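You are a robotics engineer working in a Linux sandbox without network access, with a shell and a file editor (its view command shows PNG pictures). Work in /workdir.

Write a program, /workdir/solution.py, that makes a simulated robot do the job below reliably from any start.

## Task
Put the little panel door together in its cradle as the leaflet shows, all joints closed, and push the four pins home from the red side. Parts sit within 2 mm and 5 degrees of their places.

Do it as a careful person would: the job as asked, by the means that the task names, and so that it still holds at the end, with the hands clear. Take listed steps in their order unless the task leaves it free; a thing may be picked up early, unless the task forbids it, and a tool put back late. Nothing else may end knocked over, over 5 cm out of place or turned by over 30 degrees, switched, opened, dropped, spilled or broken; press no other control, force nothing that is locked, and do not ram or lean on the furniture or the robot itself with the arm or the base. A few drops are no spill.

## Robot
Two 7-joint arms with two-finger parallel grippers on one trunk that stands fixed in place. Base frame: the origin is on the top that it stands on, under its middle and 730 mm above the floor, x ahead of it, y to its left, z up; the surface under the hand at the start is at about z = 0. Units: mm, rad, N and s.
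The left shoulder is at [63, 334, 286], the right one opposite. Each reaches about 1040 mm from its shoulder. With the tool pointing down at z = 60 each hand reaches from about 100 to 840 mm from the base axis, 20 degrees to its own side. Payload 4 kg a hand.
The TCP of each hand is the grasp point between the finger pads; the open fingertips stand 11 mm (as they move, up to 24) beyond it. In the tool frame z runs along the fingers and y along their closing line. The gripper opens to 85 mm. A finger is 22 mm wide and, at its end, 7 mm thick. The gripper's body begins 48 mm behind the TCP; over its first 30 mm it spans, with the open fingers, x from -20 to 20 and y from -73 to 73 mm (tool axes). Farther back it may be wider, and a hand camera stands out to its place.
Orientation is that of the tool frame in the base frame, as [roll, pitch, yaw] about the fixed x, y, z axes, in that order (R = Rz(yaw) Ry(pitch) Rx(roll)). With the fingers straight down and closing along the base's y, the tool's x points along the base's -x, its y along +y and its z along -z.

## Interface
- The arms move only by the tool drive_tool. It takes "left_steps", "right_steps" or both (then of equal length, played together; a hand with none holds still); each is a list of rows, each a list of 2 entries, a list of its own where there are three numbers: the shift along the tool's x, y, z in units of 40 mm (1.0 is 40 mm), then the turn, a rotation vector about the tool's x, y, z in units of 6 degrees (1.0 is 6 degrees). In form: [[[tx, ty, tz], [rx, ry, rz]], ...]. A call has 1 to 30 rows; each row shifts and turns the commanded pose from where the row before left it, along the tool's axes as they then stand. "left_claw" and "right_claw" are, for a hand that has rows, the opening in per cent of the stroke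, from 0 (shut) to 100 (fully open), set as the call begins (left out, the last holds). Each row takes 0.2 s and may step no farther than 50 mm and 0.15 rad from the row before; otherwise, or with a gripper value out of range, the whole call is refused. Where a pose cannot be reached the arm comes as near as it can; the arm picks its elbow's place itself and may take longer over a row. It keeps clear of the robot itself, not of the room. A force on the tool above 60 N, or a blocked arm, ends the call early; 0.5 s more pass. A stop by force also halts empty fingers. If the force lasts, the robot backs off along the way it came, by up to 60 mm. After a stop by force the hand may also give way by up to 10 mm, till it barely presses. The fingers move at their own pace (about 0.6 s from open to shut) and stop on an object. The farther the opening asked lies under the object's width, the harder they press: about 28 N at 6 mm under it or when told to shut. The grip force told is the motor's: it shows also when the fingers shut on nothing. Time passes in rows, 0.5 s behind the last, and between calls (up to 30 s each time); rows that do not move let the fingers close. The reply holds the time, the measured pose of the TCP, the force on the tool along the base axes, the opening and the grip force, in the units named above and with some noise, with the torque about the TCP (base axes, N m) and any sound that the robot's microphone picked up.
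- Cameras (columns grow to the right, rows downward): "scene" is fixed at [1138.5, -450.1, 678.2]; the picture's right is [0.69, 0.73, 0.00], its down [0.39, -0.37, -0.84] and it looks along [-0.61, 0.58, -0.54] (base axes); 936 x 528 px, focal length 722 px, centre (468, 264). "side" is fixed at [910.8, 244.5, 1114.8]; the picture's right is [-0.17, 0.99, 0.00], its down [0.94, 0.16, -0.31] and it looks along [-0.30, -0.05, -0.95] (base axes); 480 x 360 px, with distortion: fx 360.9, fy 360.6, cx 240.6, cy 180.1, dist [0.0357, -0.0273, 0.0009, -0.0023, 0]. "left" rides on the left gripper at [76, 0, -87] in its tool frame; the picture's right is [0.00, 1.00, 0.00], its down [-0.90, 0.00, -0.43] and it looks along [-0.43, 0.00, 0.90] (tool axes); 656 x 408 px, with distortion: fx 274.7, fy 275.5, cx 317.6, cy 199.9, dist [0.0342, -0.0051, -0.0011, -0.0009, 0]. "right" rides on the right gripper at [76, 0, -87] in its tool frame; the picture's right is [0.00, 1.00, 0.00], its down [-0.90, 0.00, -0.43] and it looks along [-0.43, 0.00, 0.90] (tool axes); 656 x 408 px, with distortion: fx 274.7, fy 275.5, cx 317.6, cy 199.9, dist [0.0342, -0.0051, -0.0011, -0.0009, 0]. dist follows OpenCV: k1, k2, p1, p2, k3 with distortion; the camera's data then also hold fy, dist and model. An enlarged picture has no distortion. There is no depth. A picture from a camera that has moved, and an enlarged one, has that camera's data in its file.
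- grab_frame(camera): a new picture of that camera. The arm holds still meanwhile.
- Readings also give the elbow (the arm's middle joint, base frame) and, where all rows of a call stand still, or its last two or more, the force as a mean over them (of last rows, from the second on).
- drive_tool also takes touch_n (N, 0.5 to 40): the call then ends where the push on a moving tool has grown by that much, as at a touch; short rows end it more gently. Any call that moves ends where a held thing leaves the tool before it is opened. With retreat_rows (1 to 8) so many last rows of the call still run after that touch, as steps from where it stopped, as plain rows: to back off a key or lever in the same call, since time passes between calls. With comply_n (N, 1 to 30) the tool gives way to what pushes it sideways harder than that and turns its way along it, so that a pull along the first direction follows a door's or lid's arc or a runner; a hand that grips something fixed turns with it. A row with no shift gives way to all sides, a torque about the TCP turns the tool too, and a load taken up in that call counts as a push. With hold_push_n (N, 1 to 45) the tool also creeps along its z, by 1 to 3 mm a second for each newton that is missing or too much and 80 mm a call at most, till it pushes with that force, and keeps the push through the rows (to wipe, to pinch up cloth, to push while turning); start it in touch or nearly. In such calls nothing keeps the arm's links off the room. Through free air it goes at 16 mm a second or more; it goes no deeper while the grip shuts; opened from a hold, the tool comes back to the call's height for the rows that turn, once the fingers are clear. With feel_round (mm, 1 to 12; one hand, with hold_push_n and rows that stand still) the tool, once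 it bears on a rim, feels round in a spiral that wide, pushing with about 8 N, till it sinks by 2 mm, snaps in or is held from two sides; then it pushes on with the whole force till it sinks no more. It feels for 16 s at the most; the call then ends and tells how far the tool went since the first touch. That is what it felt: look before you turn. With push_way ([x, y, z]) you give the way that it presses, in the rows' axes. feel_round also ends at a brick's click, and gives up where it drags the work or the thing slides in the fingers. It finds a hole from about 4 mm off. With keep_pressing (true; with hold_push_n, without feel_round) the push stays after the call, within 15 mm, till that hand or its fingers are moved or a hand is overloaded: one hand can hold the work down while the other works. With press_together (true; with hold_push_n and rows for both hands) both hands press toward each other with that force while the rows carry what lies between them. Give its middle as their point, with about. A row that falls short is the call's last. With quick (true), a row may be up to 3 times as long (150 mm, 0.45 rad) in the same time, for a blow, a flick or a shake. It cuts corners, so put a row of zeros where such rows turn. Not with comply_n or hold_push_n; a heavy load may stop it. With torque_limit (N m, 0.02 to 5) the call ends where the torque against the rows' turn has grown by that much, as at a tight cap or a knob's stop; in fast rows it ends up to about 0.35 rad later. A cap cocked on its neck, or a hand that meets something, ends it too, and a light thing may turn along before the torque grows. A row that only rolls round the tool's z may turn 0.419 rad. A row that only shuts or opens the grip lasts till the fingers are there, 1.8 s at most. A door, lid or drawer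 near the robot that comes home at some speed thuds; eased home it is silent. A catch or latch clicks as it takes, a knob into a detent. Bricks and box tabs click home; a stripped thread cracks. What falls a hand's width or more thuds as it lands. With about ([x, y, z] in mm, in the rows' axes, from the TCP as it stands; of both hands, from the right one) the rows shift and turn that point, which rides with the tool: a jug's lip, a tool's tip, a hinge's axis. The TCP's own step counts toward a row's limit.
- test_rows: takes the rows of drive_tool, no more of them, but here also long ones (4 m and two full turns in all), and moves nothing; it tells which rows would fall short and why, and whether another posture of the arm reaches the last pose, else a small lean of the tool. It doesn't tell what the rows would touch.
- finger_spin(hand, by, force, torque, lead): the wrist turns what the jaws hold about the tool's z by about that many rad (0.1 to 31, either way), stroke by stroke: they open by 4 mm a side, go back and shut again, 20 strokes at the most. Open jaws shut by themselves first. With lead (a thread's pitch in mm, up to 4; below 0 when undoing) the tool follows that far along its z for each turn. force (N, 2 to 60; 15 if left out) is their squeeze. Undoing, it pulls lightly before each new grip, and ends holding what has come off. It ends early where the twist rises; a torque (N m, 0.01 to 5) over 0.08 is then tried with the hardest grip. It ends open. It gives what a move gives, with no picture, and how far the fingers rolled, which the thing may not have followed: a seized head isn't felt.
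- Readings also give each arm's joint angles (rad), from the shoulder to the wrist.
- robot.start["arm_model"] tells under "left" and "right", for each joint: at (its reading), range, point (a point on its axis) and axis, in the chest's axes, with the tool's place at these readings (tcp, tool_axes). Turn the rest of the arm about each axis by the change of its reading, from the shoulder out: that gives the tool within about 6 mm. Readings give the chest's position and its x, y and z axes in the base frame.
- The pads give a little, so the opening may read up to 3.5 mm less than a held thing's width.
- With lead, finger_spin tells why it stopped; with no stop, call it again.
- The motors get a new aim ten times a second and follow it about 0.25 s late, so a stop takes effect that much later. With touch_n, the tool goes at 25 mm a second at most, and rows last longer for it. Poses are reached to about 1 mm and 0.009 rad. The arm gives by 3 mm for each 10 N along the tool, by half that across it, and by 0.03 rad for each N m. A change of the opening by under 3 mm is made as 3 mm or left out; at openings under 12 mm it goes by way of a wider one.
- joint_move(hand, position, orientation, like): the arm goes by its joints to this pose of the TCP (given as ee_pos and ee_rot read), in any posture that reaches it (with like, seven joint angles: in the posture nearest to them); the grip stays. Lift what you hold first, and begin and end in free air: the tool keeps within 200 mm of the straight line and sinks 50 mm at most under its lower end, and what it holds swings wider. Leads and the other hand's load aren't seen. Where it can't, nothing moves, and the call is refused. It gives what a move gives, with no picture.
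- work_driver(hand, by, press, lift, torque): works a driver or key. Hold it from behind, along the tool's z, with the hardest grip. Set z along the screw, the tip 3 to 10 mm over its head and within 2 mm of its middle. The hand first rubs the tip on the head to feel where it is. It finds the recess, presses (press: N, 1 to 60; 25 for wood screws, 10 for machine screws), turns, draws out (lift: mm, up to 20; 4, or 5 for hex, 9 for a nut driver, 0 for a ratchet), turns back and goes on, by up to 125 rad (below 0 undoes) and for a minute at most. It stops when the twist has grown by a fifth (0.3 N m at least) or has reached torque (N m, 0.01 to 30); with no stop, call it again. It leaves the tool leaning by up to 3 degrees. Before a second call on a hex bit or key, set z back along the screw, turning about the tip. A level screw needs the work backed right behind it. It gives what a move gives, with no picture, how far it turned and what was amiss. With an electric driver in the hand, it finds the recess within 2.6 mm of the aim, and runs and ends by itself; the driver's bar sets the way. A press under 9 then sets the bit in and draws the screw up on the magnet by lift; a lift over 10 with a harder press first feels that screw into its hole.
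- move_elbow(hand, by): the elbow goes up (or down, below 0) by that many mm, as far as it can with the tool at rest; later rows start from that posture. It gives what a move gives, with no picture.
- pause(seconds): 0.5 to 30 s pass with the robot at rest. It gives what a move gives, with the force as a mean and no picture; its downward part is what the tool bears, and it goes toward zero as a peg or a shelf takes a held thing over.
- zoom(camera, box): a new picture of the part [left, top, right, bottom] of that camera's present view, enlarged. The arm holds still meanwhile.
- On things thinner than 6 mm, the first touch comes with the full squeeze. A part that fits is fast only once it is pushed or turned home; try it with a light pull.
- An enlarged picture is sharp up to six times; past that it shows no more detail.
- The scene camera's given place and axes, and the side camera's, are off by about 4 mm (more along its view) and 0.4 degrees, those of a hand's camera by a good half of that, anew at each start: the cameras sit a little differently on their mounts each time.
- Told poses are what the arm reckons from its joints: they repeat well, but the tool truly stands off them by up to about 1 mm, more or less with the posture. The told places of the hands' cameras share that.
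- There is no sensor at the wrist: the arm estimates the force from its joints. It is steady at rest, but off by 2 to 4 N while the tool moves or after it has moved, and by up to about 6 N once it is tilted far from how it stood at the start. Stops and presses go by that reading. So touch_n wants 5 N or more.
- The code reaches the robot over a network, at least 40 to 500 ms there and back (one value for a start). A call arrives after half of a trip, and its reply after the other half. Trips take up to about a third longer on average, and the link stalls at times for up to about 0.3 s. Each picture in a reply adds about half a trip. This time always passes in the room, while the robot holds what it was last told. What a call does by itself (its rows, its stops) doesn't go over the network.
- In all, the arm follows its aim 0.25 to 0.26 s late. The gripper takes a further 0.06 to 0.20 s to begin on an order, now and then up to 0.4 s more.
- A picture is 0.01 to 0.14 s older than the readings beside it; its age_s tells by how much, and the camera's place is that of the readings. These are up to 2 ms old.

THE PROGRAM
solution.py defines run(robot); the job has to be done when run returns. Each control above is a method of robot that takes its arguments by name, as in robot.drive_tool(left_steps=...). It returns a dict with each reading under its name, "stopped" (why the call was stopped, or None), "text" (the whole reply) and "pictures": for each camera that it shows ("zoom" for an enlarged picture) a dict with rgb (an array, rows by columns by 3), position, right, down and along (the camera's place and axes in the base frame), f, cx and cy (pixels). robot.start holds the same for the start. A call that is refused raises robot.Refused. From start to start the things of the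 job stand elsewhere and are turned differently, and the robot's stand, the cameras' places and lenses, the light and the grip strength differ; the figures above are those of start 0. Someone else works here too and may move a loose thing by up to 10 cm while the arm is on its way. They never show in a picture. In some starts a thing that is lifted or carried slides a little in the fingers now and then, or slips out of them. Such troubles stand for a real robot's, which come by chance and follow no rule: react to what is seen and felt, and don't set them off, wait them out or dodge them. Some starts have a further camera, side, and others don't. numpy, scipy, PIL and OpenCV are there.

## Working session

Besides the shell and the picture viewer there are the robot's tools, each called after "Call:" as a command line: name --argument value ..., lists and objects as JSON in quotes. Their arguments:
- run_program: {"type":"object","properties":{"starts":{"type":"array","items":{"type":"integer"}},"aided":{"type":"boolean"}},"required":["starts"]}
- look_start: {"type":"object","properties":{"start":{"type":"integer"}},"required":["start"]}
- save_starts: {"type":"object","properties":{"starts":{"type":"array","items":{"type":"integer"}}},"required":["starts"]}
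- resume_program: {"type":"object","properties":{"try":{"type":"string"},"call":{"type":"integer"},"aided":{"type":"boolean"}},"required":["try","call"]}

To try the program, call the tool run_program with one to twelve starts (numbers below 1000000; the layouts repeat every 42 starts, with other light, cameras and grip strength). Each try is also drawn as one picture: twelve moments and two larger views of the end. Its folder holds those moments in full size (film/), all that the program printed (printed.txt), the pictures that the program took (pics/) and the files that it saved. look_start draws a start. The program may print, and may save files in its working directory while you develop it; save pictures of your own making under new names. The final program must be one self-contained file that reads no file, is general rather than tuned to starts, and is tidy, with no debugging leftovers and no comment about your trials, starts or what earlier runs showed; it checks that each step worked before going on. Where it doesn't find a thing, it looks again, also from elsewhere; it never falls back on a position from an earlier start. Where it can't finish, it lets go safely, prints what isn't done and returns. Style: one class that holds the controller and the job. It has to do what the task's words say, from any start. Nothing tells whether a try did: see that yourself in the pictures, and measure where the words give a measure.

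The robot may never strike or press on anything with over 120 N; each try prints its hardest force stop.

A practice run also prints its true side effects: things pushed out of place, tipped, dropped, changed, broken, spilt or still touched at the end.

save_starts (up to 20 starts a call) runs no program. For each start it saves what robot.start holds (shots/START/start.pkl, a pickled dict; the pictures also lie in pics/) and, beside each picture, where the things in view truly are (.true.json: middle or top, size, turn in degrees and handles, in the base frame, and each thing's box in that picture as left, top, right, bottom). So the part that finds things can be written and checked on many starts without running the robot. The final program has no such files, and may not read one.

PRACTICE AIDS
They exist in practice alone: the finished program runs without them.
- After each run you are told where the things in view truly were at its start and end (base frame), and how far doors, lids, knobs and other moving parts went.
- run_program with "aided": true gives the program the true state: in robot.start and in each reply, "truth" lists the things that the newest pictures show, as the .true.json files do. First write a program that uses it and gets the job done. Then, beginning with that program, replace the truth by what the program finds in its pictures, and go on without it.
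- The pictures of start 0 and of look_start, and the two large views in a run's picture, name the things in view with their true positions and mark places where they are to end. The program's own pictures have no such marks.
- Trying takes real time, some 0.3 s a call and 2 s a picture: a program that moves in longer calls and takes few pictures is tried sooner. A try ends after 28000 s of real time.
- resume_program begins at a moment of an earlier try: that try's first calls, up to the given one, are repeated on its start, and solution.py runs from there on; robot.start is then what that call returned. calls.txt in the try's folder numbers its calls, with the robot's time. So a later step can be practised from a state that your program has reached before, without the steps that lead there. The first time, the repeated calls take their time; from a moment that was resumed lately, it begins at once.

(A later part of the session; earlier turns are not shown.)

```bash
cd /workdir && cat dev/d_find.py
```

```text
# ---------------------------------------------------------------- finding things

@cached
def colour_maps(view):
    """For each colour, how well each pixel agrees with it, from -1 to 1."""
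    light, warm, yellow = np.moveaxis(tones(view, 1.0), -1, 0)
    agree, table = np.zeros((7,) + light.shape, np.float32), np.percentile(warm, 60)
    agree[OAK] = np.minimum((yellow - 0.13) / 0.06, (warm - 0.3) / 0.1)
    agree[OAK] = np.where(view.rgb[..., 1] > 215, np.maximum(agree[OAK], (yellow - 0.02) / 0.06), agree[OAK])
    agree[BEECH] = np.maximum(np.minimum((yellow - 0.02) / 0.08, (warm - 0.2) / 0.15), (view.rgb[..., 1] - 235.0) / 15)
    agree[GREY] = (table - 0.2 - warm) / 0.1
    agree[PAPER] = np.minimum((table - 0.08 - warm) / 0.1, (light - np.median(light) + 0.3) / 0.2)
    agree[RED] = np.minimum((-0.2 - yellow) / 0.08, (-0.25 * warm - yellow) / 0.08)
    agree[WALNUT] = np.minimum((0.05 - yellow) / 0.06, (warm - 0.2) / 0.15)
    return np.tanh(agree)


@cached
def edge_maps(view, blur):
    """For each of twelve directions, how much nearer each pixel is to such an edge than those round it."""
    image = tones(view, 0.8) * np.float32([1, 0.7, 0.7])
    gx, gy = cv2.Sobel(image, -1, 1, 0) / 4, cv2.Sobel(image, -1, 0, 1) / 4
    xx, xy, yy = (gx * gx).sum(-1), (gx * gy).sum(-1), (gy * gy).sum(-1)
    angle, strength = 0.5 * np.arctan2(2 * xy, xx - yy), np.sqrt(np.hypot(2 * xy, xx - yy))
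    ridge = cv2.Canny(*(np.int16(1000 * strength * f(angle)) for f in (np.cos, np.sin)), 30, 50, L2gradient=True) > 0
    sure = ridge * strength ** 2 / (strength ** 2 + 0.09 ** 2)
    maps = []
    for k in range(12):
        edges = np.float32(sure * np.exp(-(wrap(2 * angle - k * np.pi / 6) / 0.5) ** 2))
        near = np.minimum(cv2.GaussianBlur(edges, (0, 0), blur) * 2.5 * blur, 1)
        maps.append(np.float16(near - cv2.blur(near, (31, 31))))
    return np.array(maps)


def on_edges(view, uv, run, blur=1.5):
    direction = np.rint(np.arctan2(run[..., 1], run[..., 0]) * 12 / np.pi + 6).astype(int) % 12
    return edge_maps(view, blur)[(direction, *pixels(view, uv))] * in_frame(view, uv)


@cached
def segments(view):
    """The straight edges of a view, as the pixels at their ends, the longest first."""
    image, detector = tones(view, 0.5), cv2.createLineSegmentDetector(quant=1.5)
    found = [detector.detect(np.uint8(np.clip(128 + (image - np.median(image, (0, 1))) @ mix, 0, 255)))[0]
             for mix in ((80, 0, 0), (0, 110, 110))]
    ends = np.concatenate([np.zeros((0, 1, 4))] + [f for f in found if f is not None]).reshape(-1, 2, 2)
    length = np.linalg.norm(ends[:, 1] - ends[:, 0], axis=1)
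    return ends[np.argsort(-length)[:(length > 16).sum()]]


def segments_beside(view, colour, most):
    """The longest straight edges that have this colour on one side."""
    ends = segments(view)
    run = ends[:, 1] - ends[:, 0]
    along = ends[:, :1] + np.linspace(0.1, 0.9, 7)[:, None] * run[:, None]
    side = 3 * unit(run)[:, None, ::-1] * (-1, 1)
    agree = [colour_maps(view)[colour][pixels(view, along + s * side)].mean(1) for s in (-1, 1)]
    return ends[np.maximum(*agree) > -0.05][:most]


def rough_scores(form, poses, views, count=70, blur=1.5):
    """How well the pictures bear out a thing of this shape at each pose, whatever may hide it."""
    rng = np.random.default_rng(0)
    odds = form.span * form.convex
    k = rng.choice(len(odds), min(count, np.count_nonzero(odds)), replace=False, p=odds / odds.sum())
    s = slice(0, count // 2)
    score, poses = np.zeros(len(poses)), poses.astype(np.float32)
    for view, first in product(views, range(0, len(poses), 4000)):
        M = inverse(view.T) @ poses[first:first + 4000]
        eye = inverse(M)[:, :3, 3]

        def pixel(points):
            p = apply(M, points)
            return view.f * p[..., :2] / np.maximum(p[..., 2:], 1) + view.centre

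        def facing(normals, points):
            return eye @ normals.T > (normals * points).sum(1)

        uv, spots = pixel(form.points[k]), pixel(form.spots[s])
        shown = facing(form.normals[k, 0], form.points[k]) | facing(form.normals[k, 1], form.points[k])
        edges = shown * on_edges(view, uv, pixel(form.points[k] + form.along[k]) - uv, blur)
        agree = colour_maps(view)[(form.spot_colours[s], *pixels(view, spots))] * in_frame(view, spots)
        score[first:first + 4000] += edges.mean(1) + 0.4 * (agree * facing(form.spot_normals[s], form.spots[s])).mean(1)
    return score / len(views)


def colour_support(part, views, screens):
    """How well the part's faces have their colours in the pictures, from -1 to 1."""
    form, agree = part.shape, [np.zeros(1)]
    for view in views:
        toward = unit(apply(inverse(part.T), view.T[:3, 3]) - form.spots)
        keep = in_sight(view, part, form.spots, screens, (toward * form.spot_normals).sum(1) > 0.25)
        uv = project(view, apply(part.T, form.spots[keep]))[0]
        agree.append(colour_maps(view)[(form.spot_colours[keep], *pixels(view, uv))])
    return np.concatenate(agree).mean()


def distinct(form, poses, scores, most, gap):
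    """The best poses that lie at least gap mm from each better one."""
    poses = poses[np.argsort(-scores)[:3000]]
    tips = form.boxes[:, :3, 3].mean(0) + np.diag(np.abs(form.corners).max(0))
    marks = np.stack([apply(poses @ same, tips) for same in form.same], 1)
    left, chosen = np.arange(len(poses)), []
    while len(left) and len(chosen) < most:
        chosen.append(left[0])
        left = left[np.linalg.norm(marks[left] - marks[left[0], 0], axis=-1).max(-1).min(-1) > gap]
    return poses[chosen]


STANDING = (3, 3, 0.4), (0.1, 0.1, 1.2)
LANDMARK_EDGES = {"cradle": (RED, [((0, -45, 40), X, 130), ((0, -65, 40), X, 130)]),
                  "leaflet": (PAPER, [((0, -96, 1), X, 210), ((0, 55, 263), X, 210)])}
LANDMARK_EDGES["rail board"] = LANDMARK_EDGES["stile board"] = (
    GREY, [((s * 125, 0, 9), Y, 155) for s in (-1, 1)] + [((0, s * 155, 9), X, 125) for s in (-1, 1)])


def find_standing(kind, views, known):
    """A thing that stands on the table: its best pose with one of its level edges on an edge in a picture."""
    colour, edges = LANDMARK_EDGES[kind]
    poses = [np.zeros((0, 4, 4))]
    for view, (middle, way, half) in product(views, edges):
        look = rays(view, segments_beside(view, colour, 60))
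        ends = view.T[:3, 3] + look * (middle[2] - view.T[2, 3]) / np.minimum(look[..., 2:], -1e-3)
        for a, b in ends:
            slack = half - np.linalg.norm(b - a) / 2
            if -10 < slack < 0.7 * half and np.linalg.norm(a) < 1300:
                yaw = np.arctan2(*(b - a)[1::-1]) - np.arctan2(way[1], way[0]) + np.array([[0], [np.pi]])
                R, shift = axis_turn(Z, yaw), np.arange(-slack - 10, slack + 11, 8)[:, None]
                poses.append(pose(R, (a + b) / 2 + shift * unit(b - a) - R @ middle).reshape(-1, 4, 4))
    poses, form, screens = np.concatenate(poses), SHAPES[kind], boxes_of(known)
    best = Record(score=-np.inf)
    poses = distinct(form, poses, rough_scores(form, poses, views, 90, 2.5), 10, 25)
    for T in [*poses, *poses[:3] @ pose(turn(np.pi * Z))]:
        found = thing(kind, T)
        fit([found], views, screens, freedom((8, 8, 0.4), (0.1, 0.1, 2)), (4, 3, 2))
        share, amount = edge_support([found], views, screens, 2.5)
        found.share, found.amount, found.colour = share, amount, colour_support(found, views, screens)
        found.score = (share - 0.4 + 0.3 * found.colour) * np.sqrt(amount)
        if found.score > best.score and clearance(boxes_of([found]), screens) > -6:
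            best = found
    return best


def lines_in_space(views, colour, centre, radius, screens, most):
    """Straight edges of things of this colour round centre, matched between views, as the points at their ends."""
    looks = [rays(view, segments_beside(view, colour, 140)) for view in views]
    lines = [np.zeros((0, 2, 3))]
    for (one, a), (other, b) in combinations(zip(views, looks), 2):
        eye, base = one.T[:3, 3], other.T[:3, 3] - one.T[:3, 3]
        normals, own = unit(np.cross(b[:, 0], b[:, 1])), unit(np.cross(a[:, 0], a[:, 1]))
        i, j = np.nonzero(np.abs(own @ normals.T) < np.cos(7 * DEG))
        rate = np.einsum("nkc,nc->nk", a[i], normals[j])
        ends = eye + a[i] * ((normals[j] @ base)[:, None] / np.where(np.abs(rate) < 1e-6, 1e-6, rate))[..., None]
        run = b[j, 1] - b[j, 0]
        at = np.einsum("nkc,nc->nk", unit(ends - eye - base) - b[j, :1], run) / (run ** 2).sum(1)[:, None]
        overlap = np.minimum(at.max(1), 1) - np.maximum(at.min(1), 0)
        length = np.linalg.norm(ends[:, 1] - ends[:, 0], axis=1)
        lines.append(ends[(overlap > 0.6 * np.minimum(np.ptp(at, axis=1), 1)) & (length > 28) & (length < 285)
                          & (ends[..., 2].min(1) > -4) & (ends[..., 2].max(1) < 260)
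                          & (np.linalg.norm(ends.mean(1) - centre, axis=1) < radius)])
    lines = np.concatenate(lines)
    points = lines[:, :1] + np.linspace(0.05, 0.95, 9)[:, None] * (lines[:, 1:] - lines[:, :1])
    taken = inside(box_planes(grown(screens, 2.0)), points.reshape(-1, 3)).reshape(-1, 9).mean(1)
    lines, points = lines[taken < 0.6], points[taken < 0.6]
    length, score = np.linalg.norm(lines[:, 1] - lines[:, 0], axis=1), np.zeros(len(lines))
    for view in views:
        uv = project(view, points)[0]
        score += np.maximum(on_edges(view, uv, uv[:, -1:] - uv[:, :1], 1.0).mean(1), 0) ** 2
    left, chosen = np.argsort(-score * np.minimum(length, 110) ** 0.3), []
    while len(left) and len(chosen) < most:
        a, b = lines[left[0]]
        chosen.append(left[0])
        left = left[np.linalg.norm(np.cross(lines[left] - a, unit(b - a)), axis=-1).max(1) > 3.5]
    return lines[chosen]


# The axis along which a part's long edges run, half their length, and how far they lie from its middle.
LONG_EDGES = {"stile": [(X, 135, 18, 9)], "end rail": [(Z, RAIL_BODY, 18, 9)],
              "panel": [(Z, 62.5, 47.5, 2.6), (X, 46, 66, 1.5)]}


def poses_on_lines(form, edge, lines, views):
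    """Poses of a part that put this edge of it on one of the lines."""
    axis, half, wide, thick = edge
    slack = half - np.linalg.norm(lines[:, 1] - lines[:, 0], axis=1) / 2
    lines, slack = lines[slack > -8], np.maximum(slack[slack > -8], 0) + 3
    way = unit(lines[:, 1] - lines[:, 0])
    rolls = pose(axis_turn(Z, np.linspace(0, 2 * np.pi, int(wide * 4 / 3), endpoint=False)))
    corners = np.concatenate([rolls @ pose(frame(axis, Y).T, (wide, side, 0)) for side in (-thick, thick)])
    poses = pose(frame(way, Z + 1e-3 * X), lines.mean(1))[:, None] @ corners
    score = rough_scores(form, poses.reshape(-1, 4, 4), views, 40).reshape(poses.shape[:2])
    poses = np.take_along_axis(poses, np.argsort(-score)[:, :4, None, None], 1)
    poses = np.concatenate([np.zeros((0, 4, 4, 4))] + [shifted(T, np.arange(-s, s, 4)[:, None, None] * w)
                                                      for T, s, w in zip(poses, slack, way)]).reshape(-1, 4, 4)
    return poses[apply(poses, form.corners)[..., 2].min(1) > -7]


def variants(part):
    """What the part might also be, as far as its outer size tells."""
    if part.kind == "panel":
        return [thing("panel", part.T)]
    if part.kind == "stile":
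        return [thing("stile", part.T @ pose(turn(angle * X))) for angle in (0, np.pi)]
    return [thing("centre rail", part.T)] + [thing("end rail", part.T @ pose(turn(angle * Z))) for angle in (0, np.pi)]


def judge(part, views, screens, within=1.2):
    """Scores a part that has been fitted: the edges that it explains, less those that it lacks."""
    part.share, part.amount = edge_support([part], views, screens, within)
    part.colour = colour_support(part, views, screens)
    part.score = (part.share - 0.42 + 0.25 * min(part.colour - 0.4, 0.1)) * part.amount
    return part.score


def loose(part, shift, reach):
    """The freedom to shift by that much and to turn till the part's far points have moved by reach."""
    size = np.abs(part.shape.corners).max(0)
    return freedom(shift, np.minimum(reach / DEG / np.hypot(size[[1, 2, 0]], size[[2, 0, 1]]), 8), part.T[:3, :3])


def best_variant(part, views, screens):
    """Makes the part the variant that fits best."""
    options = variants(part)
    for option in options:
        fit([option], views, screens, loose(option, 1.5, 1.5), (1.5, 1.0))
        judge(option, views, screens)
    vars(part).update(vars(max(options, key=lambda option: option.score)))


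def tones_on(part, view, screens, rows, normal):
    """The tones along those rows of points on a face of the part that the view shows, and how well it shows them."""
    points = rows.reshape(-1, 3)
    shown = np.zeros(len(points), bool)
    shown[in_sight(view, part, points + 0.3 * normal, screens, ~shown)] = True
    shown = shown.reshape(len(rows), -1).all(1)
    facing = unit(apply(inverse(part.T), view.T[:3, 3]) - points.mean(0)) @ normal
    if facing < 0.2 or shown.mean() < 0.25:
        return np.zeros(rows.shape), 0.0
    uv, depth = project(view, apply(part.T, rows[shown]))
    sharp = np.clip(6 * facing * view.f / depth.mean() - 2, 0, 5) / 5
    return tones(view, 0.6)[pixels(view, uv)], sharp * min(2 * shown.mean(), 1)


def groove_sign(part, views, screens, face, along):
    """The evidence for a groove in the face with this middle: across it, the tone does not change evenly."""
    across, sign = np.linspace(-6.5, 6.5, 14), 0.0
    for view in views:
        tone, sure = tones_on(part, view, screens, face + along[:, None] + across[:, None] * Y, unit(face))
        profile = np.median(tone - tone.mean(1, keepdims=True), axis=0) * (1, 0.7, 0.7)
        uneven = profile - profile.mean(0) - np.outer(across, across @ profile) / (across @ across)
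        sign += sure * np.clip((np.sqrt(uneven.var(0).sum()) - 0.047) / 0.015, -1, 1)
    return sign


def hole_sign(part, views, screens):
    """The evidence for holes in a rail's tenons: their middles differ in tone from both sides."""
    sign = 0.0
    for view, side, end in product(views, (1, -1), (1, -1)):
        hole = np.array((0, 2.8 * side, 71 * end))
        beside = circle(hole, 0.5, Y, 8)
        rows = np.stack([circle(hole, 1.6, Y, 8), beside + 7 * X, beside - 7 * X], 1)
        tone, sure = tones_on(part, view, screens, rows, side * Y)
        step = np.linalg.norm(np.median(tone[:, 1:] - tone[:, :1], axis=0), axis=-1).min()
        sign += 0.5 * sure * np.clip((step - 0.2) / 0.1, -1, 1)
    return sign


def identify(part, views, screens):
    """The variant of a stile or rail that its grooves and holes point to, and by how much it leads."""
    if part.kind == "stile":
        along = np.r_[-100:-18:6, 20:101:6][:, None] * X
        signs = [groove_sign(part, views, screens, s * 18 * Z, along) for s in (1, -1)]
        pattern = [(1, -1), (-1, 1)]
    else:
        signs = [groove_sign(part, views, screens, s * 18 * X, np.r_[-52:53:4][:, None] * Z) for s in (1, -1)]
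        signs.append(hole_sign(part, views, screens))
        pattern = [(1, 1, -1), (1, -1, 1), (-1, 1, 1)]
    odds = np.array(pattern) @ np.tanh(np.array(signs) / 2)
    return variants(part)[odds.argmax()], np.diff(np.sort(odds))[-1]


def revise(part, variant):
    """Makes the part that variant of itself; tells whether this changes it."""
    changed = variant.kind != part.kind or apart(variant.T, part.T)[1] > 1
    if changed:
        vars(part).update(vars(variant))
    return changed


def find_wooden(kind, count, views, known, centre, radius):
    """Up to count rails, stiles or panels, lying any way, that are not among the known things."""
    found, form = [], SHAPES[kind]
    for _ in range(count + 1):
        screens = np.concatenate([ROOM[:1], boxes_of(known + found)])
        lines = lines_in_space(views, form.spot_colours[0], centre, radius, screens[1:], 70)
        poses = np.concatenate([poses_on_lines(form, edge, lines, views) for edge in LONG_EDGES[kind]])
        poses = poses[clearance(placed(poses, form.boxes), screens, 1) > -7]
        tried = [thing(kind, T) for T in distinct(form, poses, rough_scores(form, poses, views), 16, 12)]
        for part in tried:
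            fit([part], views, screens, loose(part, 3, 3), (2, 1.3))
            judge(part, views, screens)
        before = len(found)
        for part in sorted(tried, key=lambda part: -part.score):
            screens = np.concatenate([ROOM[:1], boxes_of(known + found)])
            if len(found) == count or part.share < 0.42 or clearance(boxes_of([part]), screens) < -6:
                continue
            for shift in (5, 2):
                fit([part], views, screens, loose(part, shift, shift), (2, 1.3))
                best_variant(part, views, screens)
            if (part.share > (0.55 if len(found) == before else 0.68) and part.share + 0.4 * part.colour > 0.72
                    and part.amount > 50 and clearance(boxes_of([part]), screens) > -3.5):
                found.append(part)
        if len(found) in (before, count):
            break
    return found


@cached
def red_spots(view):
    """The middles and areas, in pixels, of the view's red patches."""
    light, warm, yellow = np.moveaxis(tones(view, 1.0), -1, 0)
    red = (warm - yellow) / 2
    mask = np.uint8((yellow < np.median(yellow) - 0.25) & (red > 0.4) & (yellow < -0.4 * red))
    _, _, stats, middles = cv2.connectedComponentsWithStats(cv2.morphologyEx(mask, cv2.MORPH_OPEN, np.ones((3, 3))))
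    return middles[1:], stats[1:, cv2.CC_STAT_AREA]


def red_heads(views, known, centre):
    """Points round centre where a pin's head may be: at red patches of its size, and all over the cradle's red label."""
    def reddest(points, most):
        points = points[~inside(box_planes(grown(boxes_of(known), 2)), points)]
        votes = sum((colour_maps(view)[RED][pixels(view, uv)] + 0.5) * in_frame(view, uv)
                    for view in views for uv in project(view, points)[:1])
        order = np.argsort(-votes)
        return points[order[(votes[order] > 0.5) & (np.linalg.norm(points[order] - centre, axis=1) < 450)][:most]]

    heads = [np.zeros((0, 3))]
    for view, height in product(views, (7.5, 16.5, 38, 47)):
        middles, areas = red_spots(view)
        look = rays(view, middles)
        far = (height - view.T[2, 3]) / np.minimum(look[:, 2], -1e-3)
        size = areas * (far / view.f) ** 2 * np.abs(look @ view.T[:3, 2]) ** 3
        heads.append((view.T[:3, 3] + look * far[:, None])[(size > 70) & (size < 1100) & (far < 800)])
    cradle = next(t for t in known if t.kind == "cradle")
    label = apply(cradle.T, list(product(range(-145, 146, 5), range(-68, -29, 5), [47.5])))
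    return np.r_[reddest(np.concatenate(heads), 60), reddest(label, 300)]


def find_pins(count, views, known, centre):
    """Up to count pins, lying or standing, that are not among the known things."""
    form, heads, found = SHAPES["pin"], red_heads(views, known, centre), []
    yaw = np.arange(24) * 15 * DEG
    turns = np.concatenate([frame(turn(yaw[:, None] * Z) @ (np.cos(tip) * X + np.sin(tip) * Z), Z) for tip in (0, 0.3)]
                           + [[np.eye(3), turn(np.pi * X)]])
    poses = (pose(turns, heads[:, None]) @ pose(p=(0, 0, -12))).reshape(-1, 4, 4)
    scores = rough_scores(form, poses, views, 60)
    for _ in range(count + 4):
        screens = np.concatenate([ROOM[:1], boxes_of(known + found)])
        free = clearance(placed(poses, form.boxes), screens, 1) > -7
        poses, scores = poses[free], scores[free]
        if len(found) == count or not len(poses):
            break
        near = np.linalg.norm(apply(poses, [12 * Z])[:, 0] - apply(poses[scores.argmax()], 12 * Z), axis=1) < 14
        tried = []
        for i in np.nonzero(near)[0][np.argsort(-scores[near])]:
            if len(tried) < 5 and all(poses[i, :3, 2] @ other.T[:3, 2] < 0.9 for other in tried):
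                tried.append(thing("pin", poses[i]))
        for part, shift in product(tried, (3, 1.5)):
            fit([part], views, screens, loose(part, shift, shift), (2, 1.3))
            judge(part, views, screens)
        best, poses, scores = max(tried, key=lambda part: part.score), poses[~near], scores[~near]
        red_enough = 0.55 if best.T[2, 3] > BASE_TOP else 0.25
        if best.share > 0.58 and best.colour > red_enough and best.amount > 30 and clearance(boxes_of([best]), screens) > -6:
            found.append(best)
    return found


def find_panels(board, views, known):
    """The panels in the board's stands that are not among the known things."""
    found, screens = [], boxes_of(known)
    for at in PANEL_STANDS:
        panel = thing("panel", board.T @ pose(p=at) @ PANEL_IN_STAND)
        if clearance(boxes_of([panel]), boxes_of([t for t in known if t.kind == "panel"])) > 0:
            fit([panel], views, screens, freedom(1, (2, 1, 1), panel.T[:3, :3]))
            judge(panel, views, screens)
            log("panel", panel.share, panel.amount, panel.colour)
            if panel.share > 0.35 and panel.colour > 0.2 and panel.amount > 30:
                found.append(panel)
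    return found
```

```bash
cd /workdir && cat dev/e_motion.py dev/f_survey.py
```

```text
# ---------------------------------------------------------------- the controller and the job

BACK = 100.0    # how far behind a grasp the open hand starts and ends
HOVER = 30.0    # how far short of its way in a carried part arrives
STROKE = 10.0    # how far the door's top may be made to lean
SLIDE = 25.0    # how far pushes that miss may slide the cradle in all
ROOMS = 0.8, -1.5    # the least room round the hand that a plan may leave, and as a last resort
LYING, UPRIGHT, TALLEST = 45.0, 175.0, 265.0    # how high things may stand that have not been found


def other_hand(hand):
    return HANDS[hand == "left"]


class Stuck(Exception):
    """The job cannot go on."""


class DoorJob:
    SWIVELS = np.array([0, 0.25, -0.25, 0.5, -0.5, 0.8, -0.8])

    def __init__(self, robot):
        self.robot = robot
        self.reading = start = robot.start
        chest = pose(np.array(start["chest axes"]).T, start["chest position"])
        self.arms = {hand: arm_from_model(start["arm_model"][hand], chest) for hand in HANDS}
        self.lens = start["pictures"]
        self.mount = {hand: inverse(self.tool(hand)) @ camera_pose(self.lens[hand]) for hand in HANDS}
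        self.mount_fix, self.registered = {camera: pose() for camera in self.lens}, False
        self.held = {hand: None for hand in HANDS}
        self.things, self.cradle, self.boards = [], None, ()
        self.steps, self.doubted, self.reviewed, self.slid = job_steps(), False, False, 0.0
        self.failed, self.least_room = {hand: [] for hand in HANDS}, ROOMS[0]
        self.unknown_height = TALLEST
        self.walls = np.array([wall(0 * X, -X, 50)] + [wall(0 * X, unit((-1, s, 0)), 305) for s in (-1, 1)])

    # ------------------------------------------------------------ readings

    def tool(self, hand):
        return pose(Rotation.from_euler("xyz", self.reading[hand + "_ee_rot"]).as_matrix(),
                    self.reading[hand + "_ee_pos"])

    def joints(self, hand):
        return np.array(self.reading[hand + "_joint angles"])

    def opening(self, hand):
        return float(np.clip(self.reading[hand + "_opening"], 0, 85))

    def force(self, hand):
        return np.array(self.reading[hand + "_ft_force"])

    def note(self, reading):
        """Takes in a reply and moves what the hands hold along with them."""
        self.reading = reading
        for hand, hold in self.held.items():
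            if hold:
                hold.part.T = trued(self.tool(hand) @ hold.in_tool)
        return reading

    # ------------------------------------------------------------ moving

    def drive(self, hand, poses, opening=None, start=None, **options):
        """Drives through the poses, one row each; tells whether all rows ran."""
        poses = [self.tool(hand) if start is None else start, *poses]
        steps = [inverse(A) @ B for A, B in zip(poses, poses[1:])]
        rows = [[list(step[:3, 3] / 40), list(turn_of(step[:3, :3]) / (6 * DEG))] for step in steps]
        if opening is not None:
            options[hand + "_claw"] = float(np.clip(opening / 0.85, 0, 100))
        for first in range(0, len(rows), 30):
            if self.note(self.robot.drive_tool(**{hand + "_steps": rows[first:first + 30]}, **options))["stopped"]:
                return False
        return True

    def move(self, hand, T, speed=30.0, **options):
        """Moves straight to T, easing in and out, by at most speed mm a row."""
        start = self.tool(hand)
        distance, angle = apart(start, T)
        rows = int(np.ceil(1.4 * max(distance / speed, angle / (speed * 0.004), 0.5)))
        share = np.arange(1, rows + 1) / rows
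        return self.drive(hand, between(start, T, share - np.sin(2 * np.pi * share) * 0.06), **options)

    def set_opening(self, hand, opening):
        self.drive(hand, [self.tool(hand)], opening)

    def obstacles(self, hand, *leave_out):
        """The boxes of the room and of the known things, but for those left out and what the hand holds."""
        held = [self.held[hand].part] if self.held[hand] else []
        return np.concatenate([ROOM, self.walls, self.screens(*leave_out, *held)])

    def traffic(self, hand):
        """What a travelling hand keeps clear of besides: the other arm, and things that have not been found."""
        other = other_hand(hand)
        return np.concatenate([[box(3000, 3000, (0, self.unknown_height))],
                               grown(placed(self.tool(other), self.load_boxes(other)), 4),
                               grown(link_boxes(self.arms[other], self.joints(other)), 15)])

    def load_boxes(self, hand):
        """The hand with what it holds, in the tool's frame."""
        hold = self.held[hand]
        return np.concatenate([hand_boxes(self.opening(hand))]
                              + ([placed(hold.in_tool, hold.part.shape.boxes)] if hold else []))

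    def reach(self, hand, stations, fixed, near=None):
        """For runs of tool poses (n, stations, 4, 4), the best posture at the first and its cost."""
        arm = self.arms[hand]
        q, room = postures(arm, stations[:, :, None], self.SWIVELS)
        room = np.where(np.abs(q - q[:, :1]).max((1, 3)) < 1.3, room.min(1), -1)
        cost = np.where(room > 0.1, 6 * np.maximum(0.4 - room, 0) + 0.8 * self.SWIVELS ** 2, np.inf)
        if near is not None:
            cost += 0.25 * np.abs(q[:, 0] - near).max(-1)
        i, j = np.nonzero(np.isfinite(cost))
        if len(i):
            gap = clearance(link_boxes(arm, q[i, :, j]), fixed, 40).min(-1)
            cost[i, j] += np.where(gap > 5, (40 - gap) / 40, np.inf)
        best = cost.argmin(1)
        each = np.arange(len(best))
        return q[each, 0, best], cost[each, best]

    def off_table(self, points):
        """How far the points lie outside the strip of table that the two boards span."""
        start, end = (board.T[:2, 3] for board in self.boards)
        along = np.clip((points[..., :2] - start) @ (end - start) / np.sum((end - start) ** 2), 0, 1)
        return np.maximum(np.linalg.norm(points[..., :2] - start - along[..., None] * (end - start), axis=-1) - 120, 0)

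    def route(self, hand, goal):
        """Postures to pass on a free way to the goal posture, or None."""
        arm, load, groups = self.arms[hand], self.load_boxes(hand), (self.obstacles(hand), self.traffic(hand))
        start, rng = self.joints(hand), np.random.default_rng(0)

        def gaps(q):
            moving = placed(forward(arm, q)[0], load), link_boxes(arm, q)
            return np.stack([clearance(boxes, fixed) for boxes, fixed in product(moving, groups)], -1)

        def free(a, b, margin):
            q = np.linspace(a, b, 3 + int(np.abs(b - a) @ (45, 45, 35, 35, 25, 25, 8)))
            gap, T = gaps(q), forward(arm, q)[0]
            way = np.r_[0, np.cumsum(np.linalg.norm(np.diff(apply(T, 100 * np.eye(3)), axis=0), axis=-1).max(-1))][:, None]
            wanted = np.minimum(gap[0] + margin / 360 * way, gap[-1] + margin / 360 * (way[-1] - way)) - 2
            return (gap >= np.minimum(wanted, margin)).all()

        def raised(q):
            T = forward(arm, q)[0]
            return ([track(arm, q, shifted(T, rise * Z)) for rise in (30, 70, 160)]
                    + [q - (0, lift, 0, 0, 0, 0, 0) for lift in (0.1, 0.25, 0.55)]
                    + [np.r_[q[0], 0.1, 0, 1.3, 0, 1.6, q[6]]])

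        def lowered(share, rise):
            q = start + share * (goal - start)
            return track(arm, q, pose(forward(arm, q)[0][:3, :3], (1 - share, share) @ ends + rise * Z))

        def lengths_of(nodes):
            """The length of the leg between each two postures; a load makes high and outlying legs count more."""
            legs, exposure = nodes - nodes[:, None], 0.0
            if self.held[hand]:
                way = forward(arm, nodes[:, None] + np.linspace(0.1, 0.9, 5)[:, None, None, None] * legs)[0][..., :3, 3]
                exposure = np.mean(np.maximum(way[..., 2] - ends[:, 2].max(), 0) / 100 + self.off_table(way) / 50, 0)
            return np.abs(legs).max(-1) * (1 + exposure) + 0.3

        ends = forward(arm, [start, goal])[0][:, :3, 3]
        if lengths_of(np.array([start, goal]))[0, 1] < np.abs(goal - start).max() + 0.6 and free(start, goal, 18):
            return [goal]
        nodes = raised(start) + raised(goal)
        if self.held[hand]:
            nodes += [lowered(share, rise) for share in (0.25, 0.5, 0.75) for rise in (0, 60, 130)]
        nodes = np.r_[nodes, rng.choice(nodes, 50) + rng.normal(size=(50, 7)) * rng.uniform(0.05, 0.4, (50, 1))]
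        inside_limits = ((nodes > arm.limits[:, 0] + 0.05) & (nodes < arm.limits[:, 1] - 0.05)).all(1)
        nodes = np.r_[[start, goal], nodes[inside_limits & (gaps(nodes) > 18).all(1)][:40]]
        for margin in (18, 7):
            lengths, passed = lengths_of(nodes), set()
            while (toward := dijkstra(lengths, indices=1, return_predecessors=True)[1])[0] >= 0:
                path = [0]
                while path[-1] != 1:
                    path.append(toward[path[-1]])
                for i, j in set(zip(path, path[1:])) - passed:
                    lengths[i, j] = lengths[j, i] = lengths[i, j] * free(nodes[i], nodes[j], margin)
                    passed.add((i, j))
                if lengths[path[:-1], path[1:]].all():
                    return list(nodes[path[1:]])
        return None

    def swing(self, hand, goal):
        """Turns the joints to the goal posture, in legs that each keep near a straight line."""
        arm, start = self.arms[hand], self.joints(hand)
        T = forward(arm, np.linspace(start, goal, 15))[0]
        way = T[:, :3, 3]
        if (np.linalg.norm(way - np.linspace(way[0], way[-1], 15), axis=1).max() < 130
                and way[:, 2].min() > way[[0, -1], 2].min() - 35):
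            try:
                return not self.note(self.robot.joint_move(
                    hand=hand, position=list(way[-1]), like=list(goal),
                    orientation=list(Rotation.from_matrix(T[-1, :3, :3]).as_euler("xyz"))))["stopped"]
            except self.robot.Refused:
                log("refused", hand, start, goal, way[0], way[-1])
                if np.abs(goal - start).max() < 0.7:
                    rows = 2 + int(np.abs(goal - start) @ (30, 30, 25, 25, 15, 15, 12))
                    arrived = self.drive(hand, forward(arm, np.linspace(start, goal, rows)[1:])[0], start=T[0])
                    return arrived and apart(self.tool(hand), T[-1])[0] < 15
        return self.swing(hand, (start + goal) / 2) and self.swing(hand, goal)

    def travel(self, hand, T, q):
        """Brings the tool to T in about the posture q; tells whether it got there."""
        way = self.route(hand, track(self.arms[hand], q, T))
        return way is not None and all(self.swing(hand, goal) for goal in way)

    def travel_to_any(self, hand, poses, penalty=0.0):
        """Travels to whichever of the poses is free and easiest to reach."""
        fixed = np.concatenate([self.obstacles(hand), self.traffic(hand)])
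        q, cost = self.reach(hand, poses[:, None], fixed, self.joints(hand))
        cost += penalty + np.where(clearance(placed(poses, self.load_boxes(hand)), fixed) > 20, 0, np.inf)
        return any(self.travel(hand, poses[i], q[i]) for i in np.argsort(cost)[:4] if np.isfinite(cost[i]))

    def park(self, hand):
        side = 1 if hand == "left" else -1
        poses = pose(pointing_down(np.arange(12) * 30 * DEG), (400, side * 590, 420))
        return apart(self.tool(hand), poses[0])[0] < 30 or self.travel_to_any(hand, poses)

    # ------------------------------------------------------------ looking

    def zoom(self, camera, T, centre, radius):
        """A picture from the camera, which stands at T, enlarged round the ball that is given."""
        lens, p = self.lens[camera], apply(inverse(T), centre)
        size, depth = np.array(lens["rgb"].shape[1::-1], float), max(p[2], 30)
        half = size / 2 * np.clip(2 * lens["f"] * radius / depth / size[1], 1 / 6, 1)
        middle = np.clip(lens["f"] * p[:2] / depth + (lens["cx"], lens["cy"]), half, size - half)
        return self.robot.zoom(camera=camera, box=list(np.r_[middle - half, middle + half]))["pictures"]["zoom"]

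    def shoot(self, hand, centre, radius):
        """A view from the hand's camera as it stands."""
        picture = self.zoom(hand, self.tool(hand) @ self.mount[hand], centre, radius)
        other = other_hand(hand)
        return view_of(picture, self.mount_fix[hand], np.concatenate(
            [placed(self.tool(hand), finger_boxes(self.opening(hand))), placed(self.tool(other), hand_boxes(self.opening(other)))]))

    def face(self, hand, centre, distance, toward):
        """Takes the camera to about that distance from centre, that way; tells whether it could."""
        poses, penalty = [], []
        for lean, scale in product((1, 0.6), (1, 0.85, 1.2)):
            way = unit(Z + lean * (unit(toward) - Z))
            eye = centre + way * distance * scale
            for pitch, side in ((12, 0), (0, 0), (25, 0), (12, 18), (12, -18)):
                yaw = np.arange(18) * 20 * DEG
                R = frame(-way, pointing_down(yaw)[..., 1]) @ turn((side * DEG, pitch * DEG, 0))
                poses.append(pose(R, eye - R @ self.mount[hand][:3, 3]))
                penalty.append(np.full(18, 3 * (1 - lean) + 3 * abs(scale - 1) + 0.02 * (abs(pitch - 12) + abs(side))))
        return self.travel_to_any(hand, np.concatenate(poses), np.concatenate(penalty))

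    def look(self, hand, centre, radius, distance, toward=Z):
        return self.shoot(hand, centre, radius) if self.face(hand, centre, distance, toward) else None


    def looks_round(self, hand, centre, radius, distance, lean, headings):
        """Pictures of a place from these compass headings, each leaning that many degrees off the vertical."""
        ways = [turn(h * DEG * Z) @ (np.sin(lean * DEG), 0, np.cos(lean * DEG)) for h in headings]
        return [view for view in (self.look(hand, centre, radius, distance, way) for way in ways) if view]

    def screens(self, *leave_out):
        return boxes_of([t for t in self.things if not among(t, leave_out)])

    def nearer_hand(self, point):
        return min(HANDS, key=lambda hand: np.linalg.norm(point - self.arms[hand].shoulder))

    def use(self, hand):
        """Gets the other hand out of this one's way."""
        self.park(other_hand(hand))

    # ------------------------------------------------------------ the survey

    def find_landmarks(self):
        """Finds the cradle, the two boards and the leaflet in wide pictures."""
        rounds = [("left", (560, 480), (540, 180), (380, 250)), ("right", (520, -110), (290, -170)),
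                  ("left", (700, 300), (450, 650), (450, 0)), ("right", (450, 60), (600, -300), (200, -350))]
        found, views = {}, {hand: [] for hand in HANDS}
        for number, (hand, *spots) in enumerate(rounds):
            self.use(hand)
            views[hand] += [v for v in (self.look(hand, np.r_[spot, 0], 900, 500) for spot in spots) if v]
            for kind in LANDMARK_EDGES:
                if kind not in found and (kind != "stile board" or number and "rail board" in found):
                    best = find_standing(kind, views[hand], list(found.values()))
                    log(kind, hand, vars(best).get("share"), best.score)
                    if best.score > 4 and best.share > 0.45:
                        found[kind] = best
            if len(found) == len(LANDMARK_EDGES):
                return found
        raise Stuck("cannot find the " + " or the ".join(set(LANDMARK_EDGES) - set(found)))

    def align_camera(self, hand, mark):
        """Finds how the camera truly sits on the hand, from pictures of a landmark at three rolls of the wrist."""
        poses = pose(pointing_down(np.arange(12) * 30 * DEG), mark.T[:3, 3] + 270 * Z)
        rolls, views = postures(self.arms[hand], poses, 0)[0][:, 6], []
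        for roll in np.array([2.3, 0.2, -1.9]) * np.sign(self.joints(hand)[6]):
            if self.travel_to_any(hand, poses, 3 * np.abs(rolls - roll)):
                views.append(self.shoot(hand, mark.T[:3, 3] + 30 * Z, 170))
        if len(views) < 3:
            views += self.looks_round(hand, mark.T[:3, 3] + 30 * Z, 170, 330, 25, (90, 180, 270))
        options = [thing(mark.kind, mark.T @ pose(turn(angle * Z))) for angle in (0, np.pi)]
        for option in options:
            option.fix = calibrate(option, views, self.screens(mark))
            for view in views:
                view.T = view.told @ option.fix
            option.share = edge_support([option], views, self.screens(mark))[0]
        best = max(options, key=lambda option: option.share)
        log("calibrated", hand, [o.share for o in options], best.fix[:3, 3])
        mark.T, self.mount_fix[hand] = best.T, best.fix
        for view in views:
            view.T = view.told @ best.fix
        return views

    def inspect(self, hand, part, views):
        """Looks at a stile or rail till it is clear what it is and where its groove lies; tells whether that is news."""
        grooved, plain = part.T[:3, 2 if part.kind == "stile" else 0], part.T[:3, 1]
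        side = unit((grooved if abs(grooved[2]) < 0.75 else plain) * (1, 1, 0))
        side *= np.sign(side @ (self.arms[hand].shoulder - part.T[:3, 3]))
        ways = [sign * side + slant * np.cross(Z, side) + rise * Z
                for rise, slant in ((1.1, 0.3), (1.4, -0.8), (1.4, 0.9)) for sign in (1, -1)]
        views = list(views) if part.kind == "stile" else []
        while True:
            best, lead = identify(part, views, self.screens(part))
            log("identify", best.kind, best.T[:3, 3], best.T[:3, 2], lead, len(views))
            if lead > 1.2 and len(views) > 1 or not ways:
                break
            view = self.look(hand, part.T[:3, 3], part.shape.radius + 20, 230, ways.pop(0))
            if view:
                views.append(view)
                fit([part], views, self.screens(part), loose(part, 1.5, 1.5))
        return lead > 0.3 and revise(part, best)

    def missing(self):
        """How many of each family of parts are still to be found."""
        lack = Counter(family(place.kind) for step in self.steps for place in step)
        return lack - Counter(family(t.kind) for t in self.things)

    def forget(self, part):
        self.things = [t for t in self.things if t is not part]

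    def update(self, hand, views, centre, families):
        """Forgets the loose parts that the views show to be gone, and finds missing ones of these families."""
        for part in [part for part in self.loose_parts() if np.linalg.norm(part.T[:3, 3] - centre) < 220]:
            seen, screens = thing(part.kind, part.T), self.screens(part)
            if refit([seen], views, screens, [loose(part, 2, 2)]) < 0.3 and edge_support([part], views, screens)[1] > 40:
                log("gone", part.kind, part.T[:3, 3])
                self.forget(part)
                families = [*families, family(part.kind)]
        before = len(self.things)
        for name in ("panel", "stile", "rail", "pin"):
            if name == "panel" and name in families and self.missing()[name]:
                self.things += find_panels(self.boards[1], views, self.things)
            lack = self.missing()[name] * (name in families)
            if lack and name == "pin":
                self.things += find_pins(lack, views, self.things, centre)
            elif lack:
                self.things += find_wooden("end rail" if name == "rail" else name, lack, views, self.things, centre, 450)
        self.unknown_height = LYING
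        for part in self.things[before:]:
            log("found", part.kind, part.T[:3, 3], part.share, part.amount, part.colour)
            if family(part.kind) in ("stile", "rail"):
                self.inspect(hand, part, views)

    def search(self, near, families, most=20, views=None):
        """Looks for missing parts round near and then further afield; tells whether any turned up."""
        start, end = (board.T[:3, 3] for board in self.boards)
        side = 190 * unit(np.cross(Z, end - start))
        spots = [start + along * (end - start) + across * side
                 for along, across in product(np.linspace(-0.25, 1.25, 6), (-1, 0, 1))]
        near, lack = near * (1, 1, 0), self.missing().total()
        spots = sorted((s for s in spots if np.linalg.norm(s - near) > 90), key=lambda s: np.linalg.norm(s - near))
        views = views or {hand: [] for hand in HANDS}
        for spot in [near, *spots][:most]:
            if not set(families) & set(self.missing()):
                break
            hand, self.unknown_height = self.nearer_hand(spot), UPRIGHT
            log("search", hand, spot, self.missing())
            self.use(hand)
            if self.opening(hand) < 80:
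                self.set_opening(hand, 85)
            more = self.looks_round(hand, spot + 15 * Z, 190, 340, 25, range(30, 360, 72 if spot is near else 120))
            views[hand] = (views[hand] + more)[-9:]
            keep("search", (views[hand], [(t.kind, t.T) for t in self.things], spot))
            self.update(hand, views[hand], spot, families)
        return self.missing().total() < lack

    def fence_in(self, leaflet):
        """Keeps the arms off the wall behind the leaflet, and off whatever lies beyond the two boards."""
        start, end = (board.T[:3, 3] for board in self.boards)
        along, back = unit(end - start), leaflet.T[:3, 1]
        axes = np.array([back, np.cross(Z, along), *(board.T[:3, k] for board in self.boards for k in (0, 1))])
        back = unit(np.round(0.7 * axes @ back) @ axes * (1, 1, 0))
        self.walls = np.array([wall(leaflet.T[:3, 3], back, 310), wall(start, -along, 400, TALLEST),
                               wall(end, along, 400, TALLEST)])

    def survey(self):
        """Finds everything that the job needs."""
        for hand in HANDS:
            self.move(hand, shifted(self.tool(hand), max(0, 340 - self.tool(hand)[2, 3]) * Z))
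        marks = self.find_landmarks()
        self.things, self.cradle = list(marks.values()), marks["cradle"]
        self.boards = marks["stile board"], marks["rail board"]
        self.fence_in(marks["leaflet"])
        for hand, mark, board, families in (("right", self.boards[0], self.boards[0], ("stile", "pin")),
                                            ("left", self.cradle, self.boards[1], ("panel", "rail"))):
            self.unknown_height = UPRIGHT
            self.use(hand)
            self.align_camera(hand, mark)
            views = self.looks_round(hand, board.T[:3, 3] + 15 * Z, 265, 410, 23, range(0, 360, 60))
            fit([board], views, self.screens(board), freedom(*STANDING))
            refit([marks["leaflet"]], views, self.screens(marks["leaflet"]), [freedom(*STANDING)])
            keep("board", (views, [(t.kind, t.T) for t in self.things]))
            self.update(hand, views, board.T[:3, 3], families)
            self.search(board.T[:3, 3], families, 5, {hand: views, other_hand(hand): []})

    def find_door(self, hand):
        """Finds the cradle anew, with all that stands in it."""
        door, middle = [self.cradle, *self.placed_parts()], self.cradle.T[:3, 3]
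        self.move(hand, shifted(self.tool(hand), 90 * Z))
        self.unknown_height = TALLEST
        views = self.looks_round(hand, middle, 330, 520, 18, (0, 120, 240)) + [self.overview(middle, 330)]
        self.unknown_height = LYING
        found = find_standing("cradle", views, [t for t in self.things if not among(t, door)])
        log("door found", vars(found).get("T"), found.score, vars(found).get("share"))
        if found.score < 4:
            raise Stuck("cannot find the cradle again")
        nudge(door, step_to(self.cradle.T, found.T))
```

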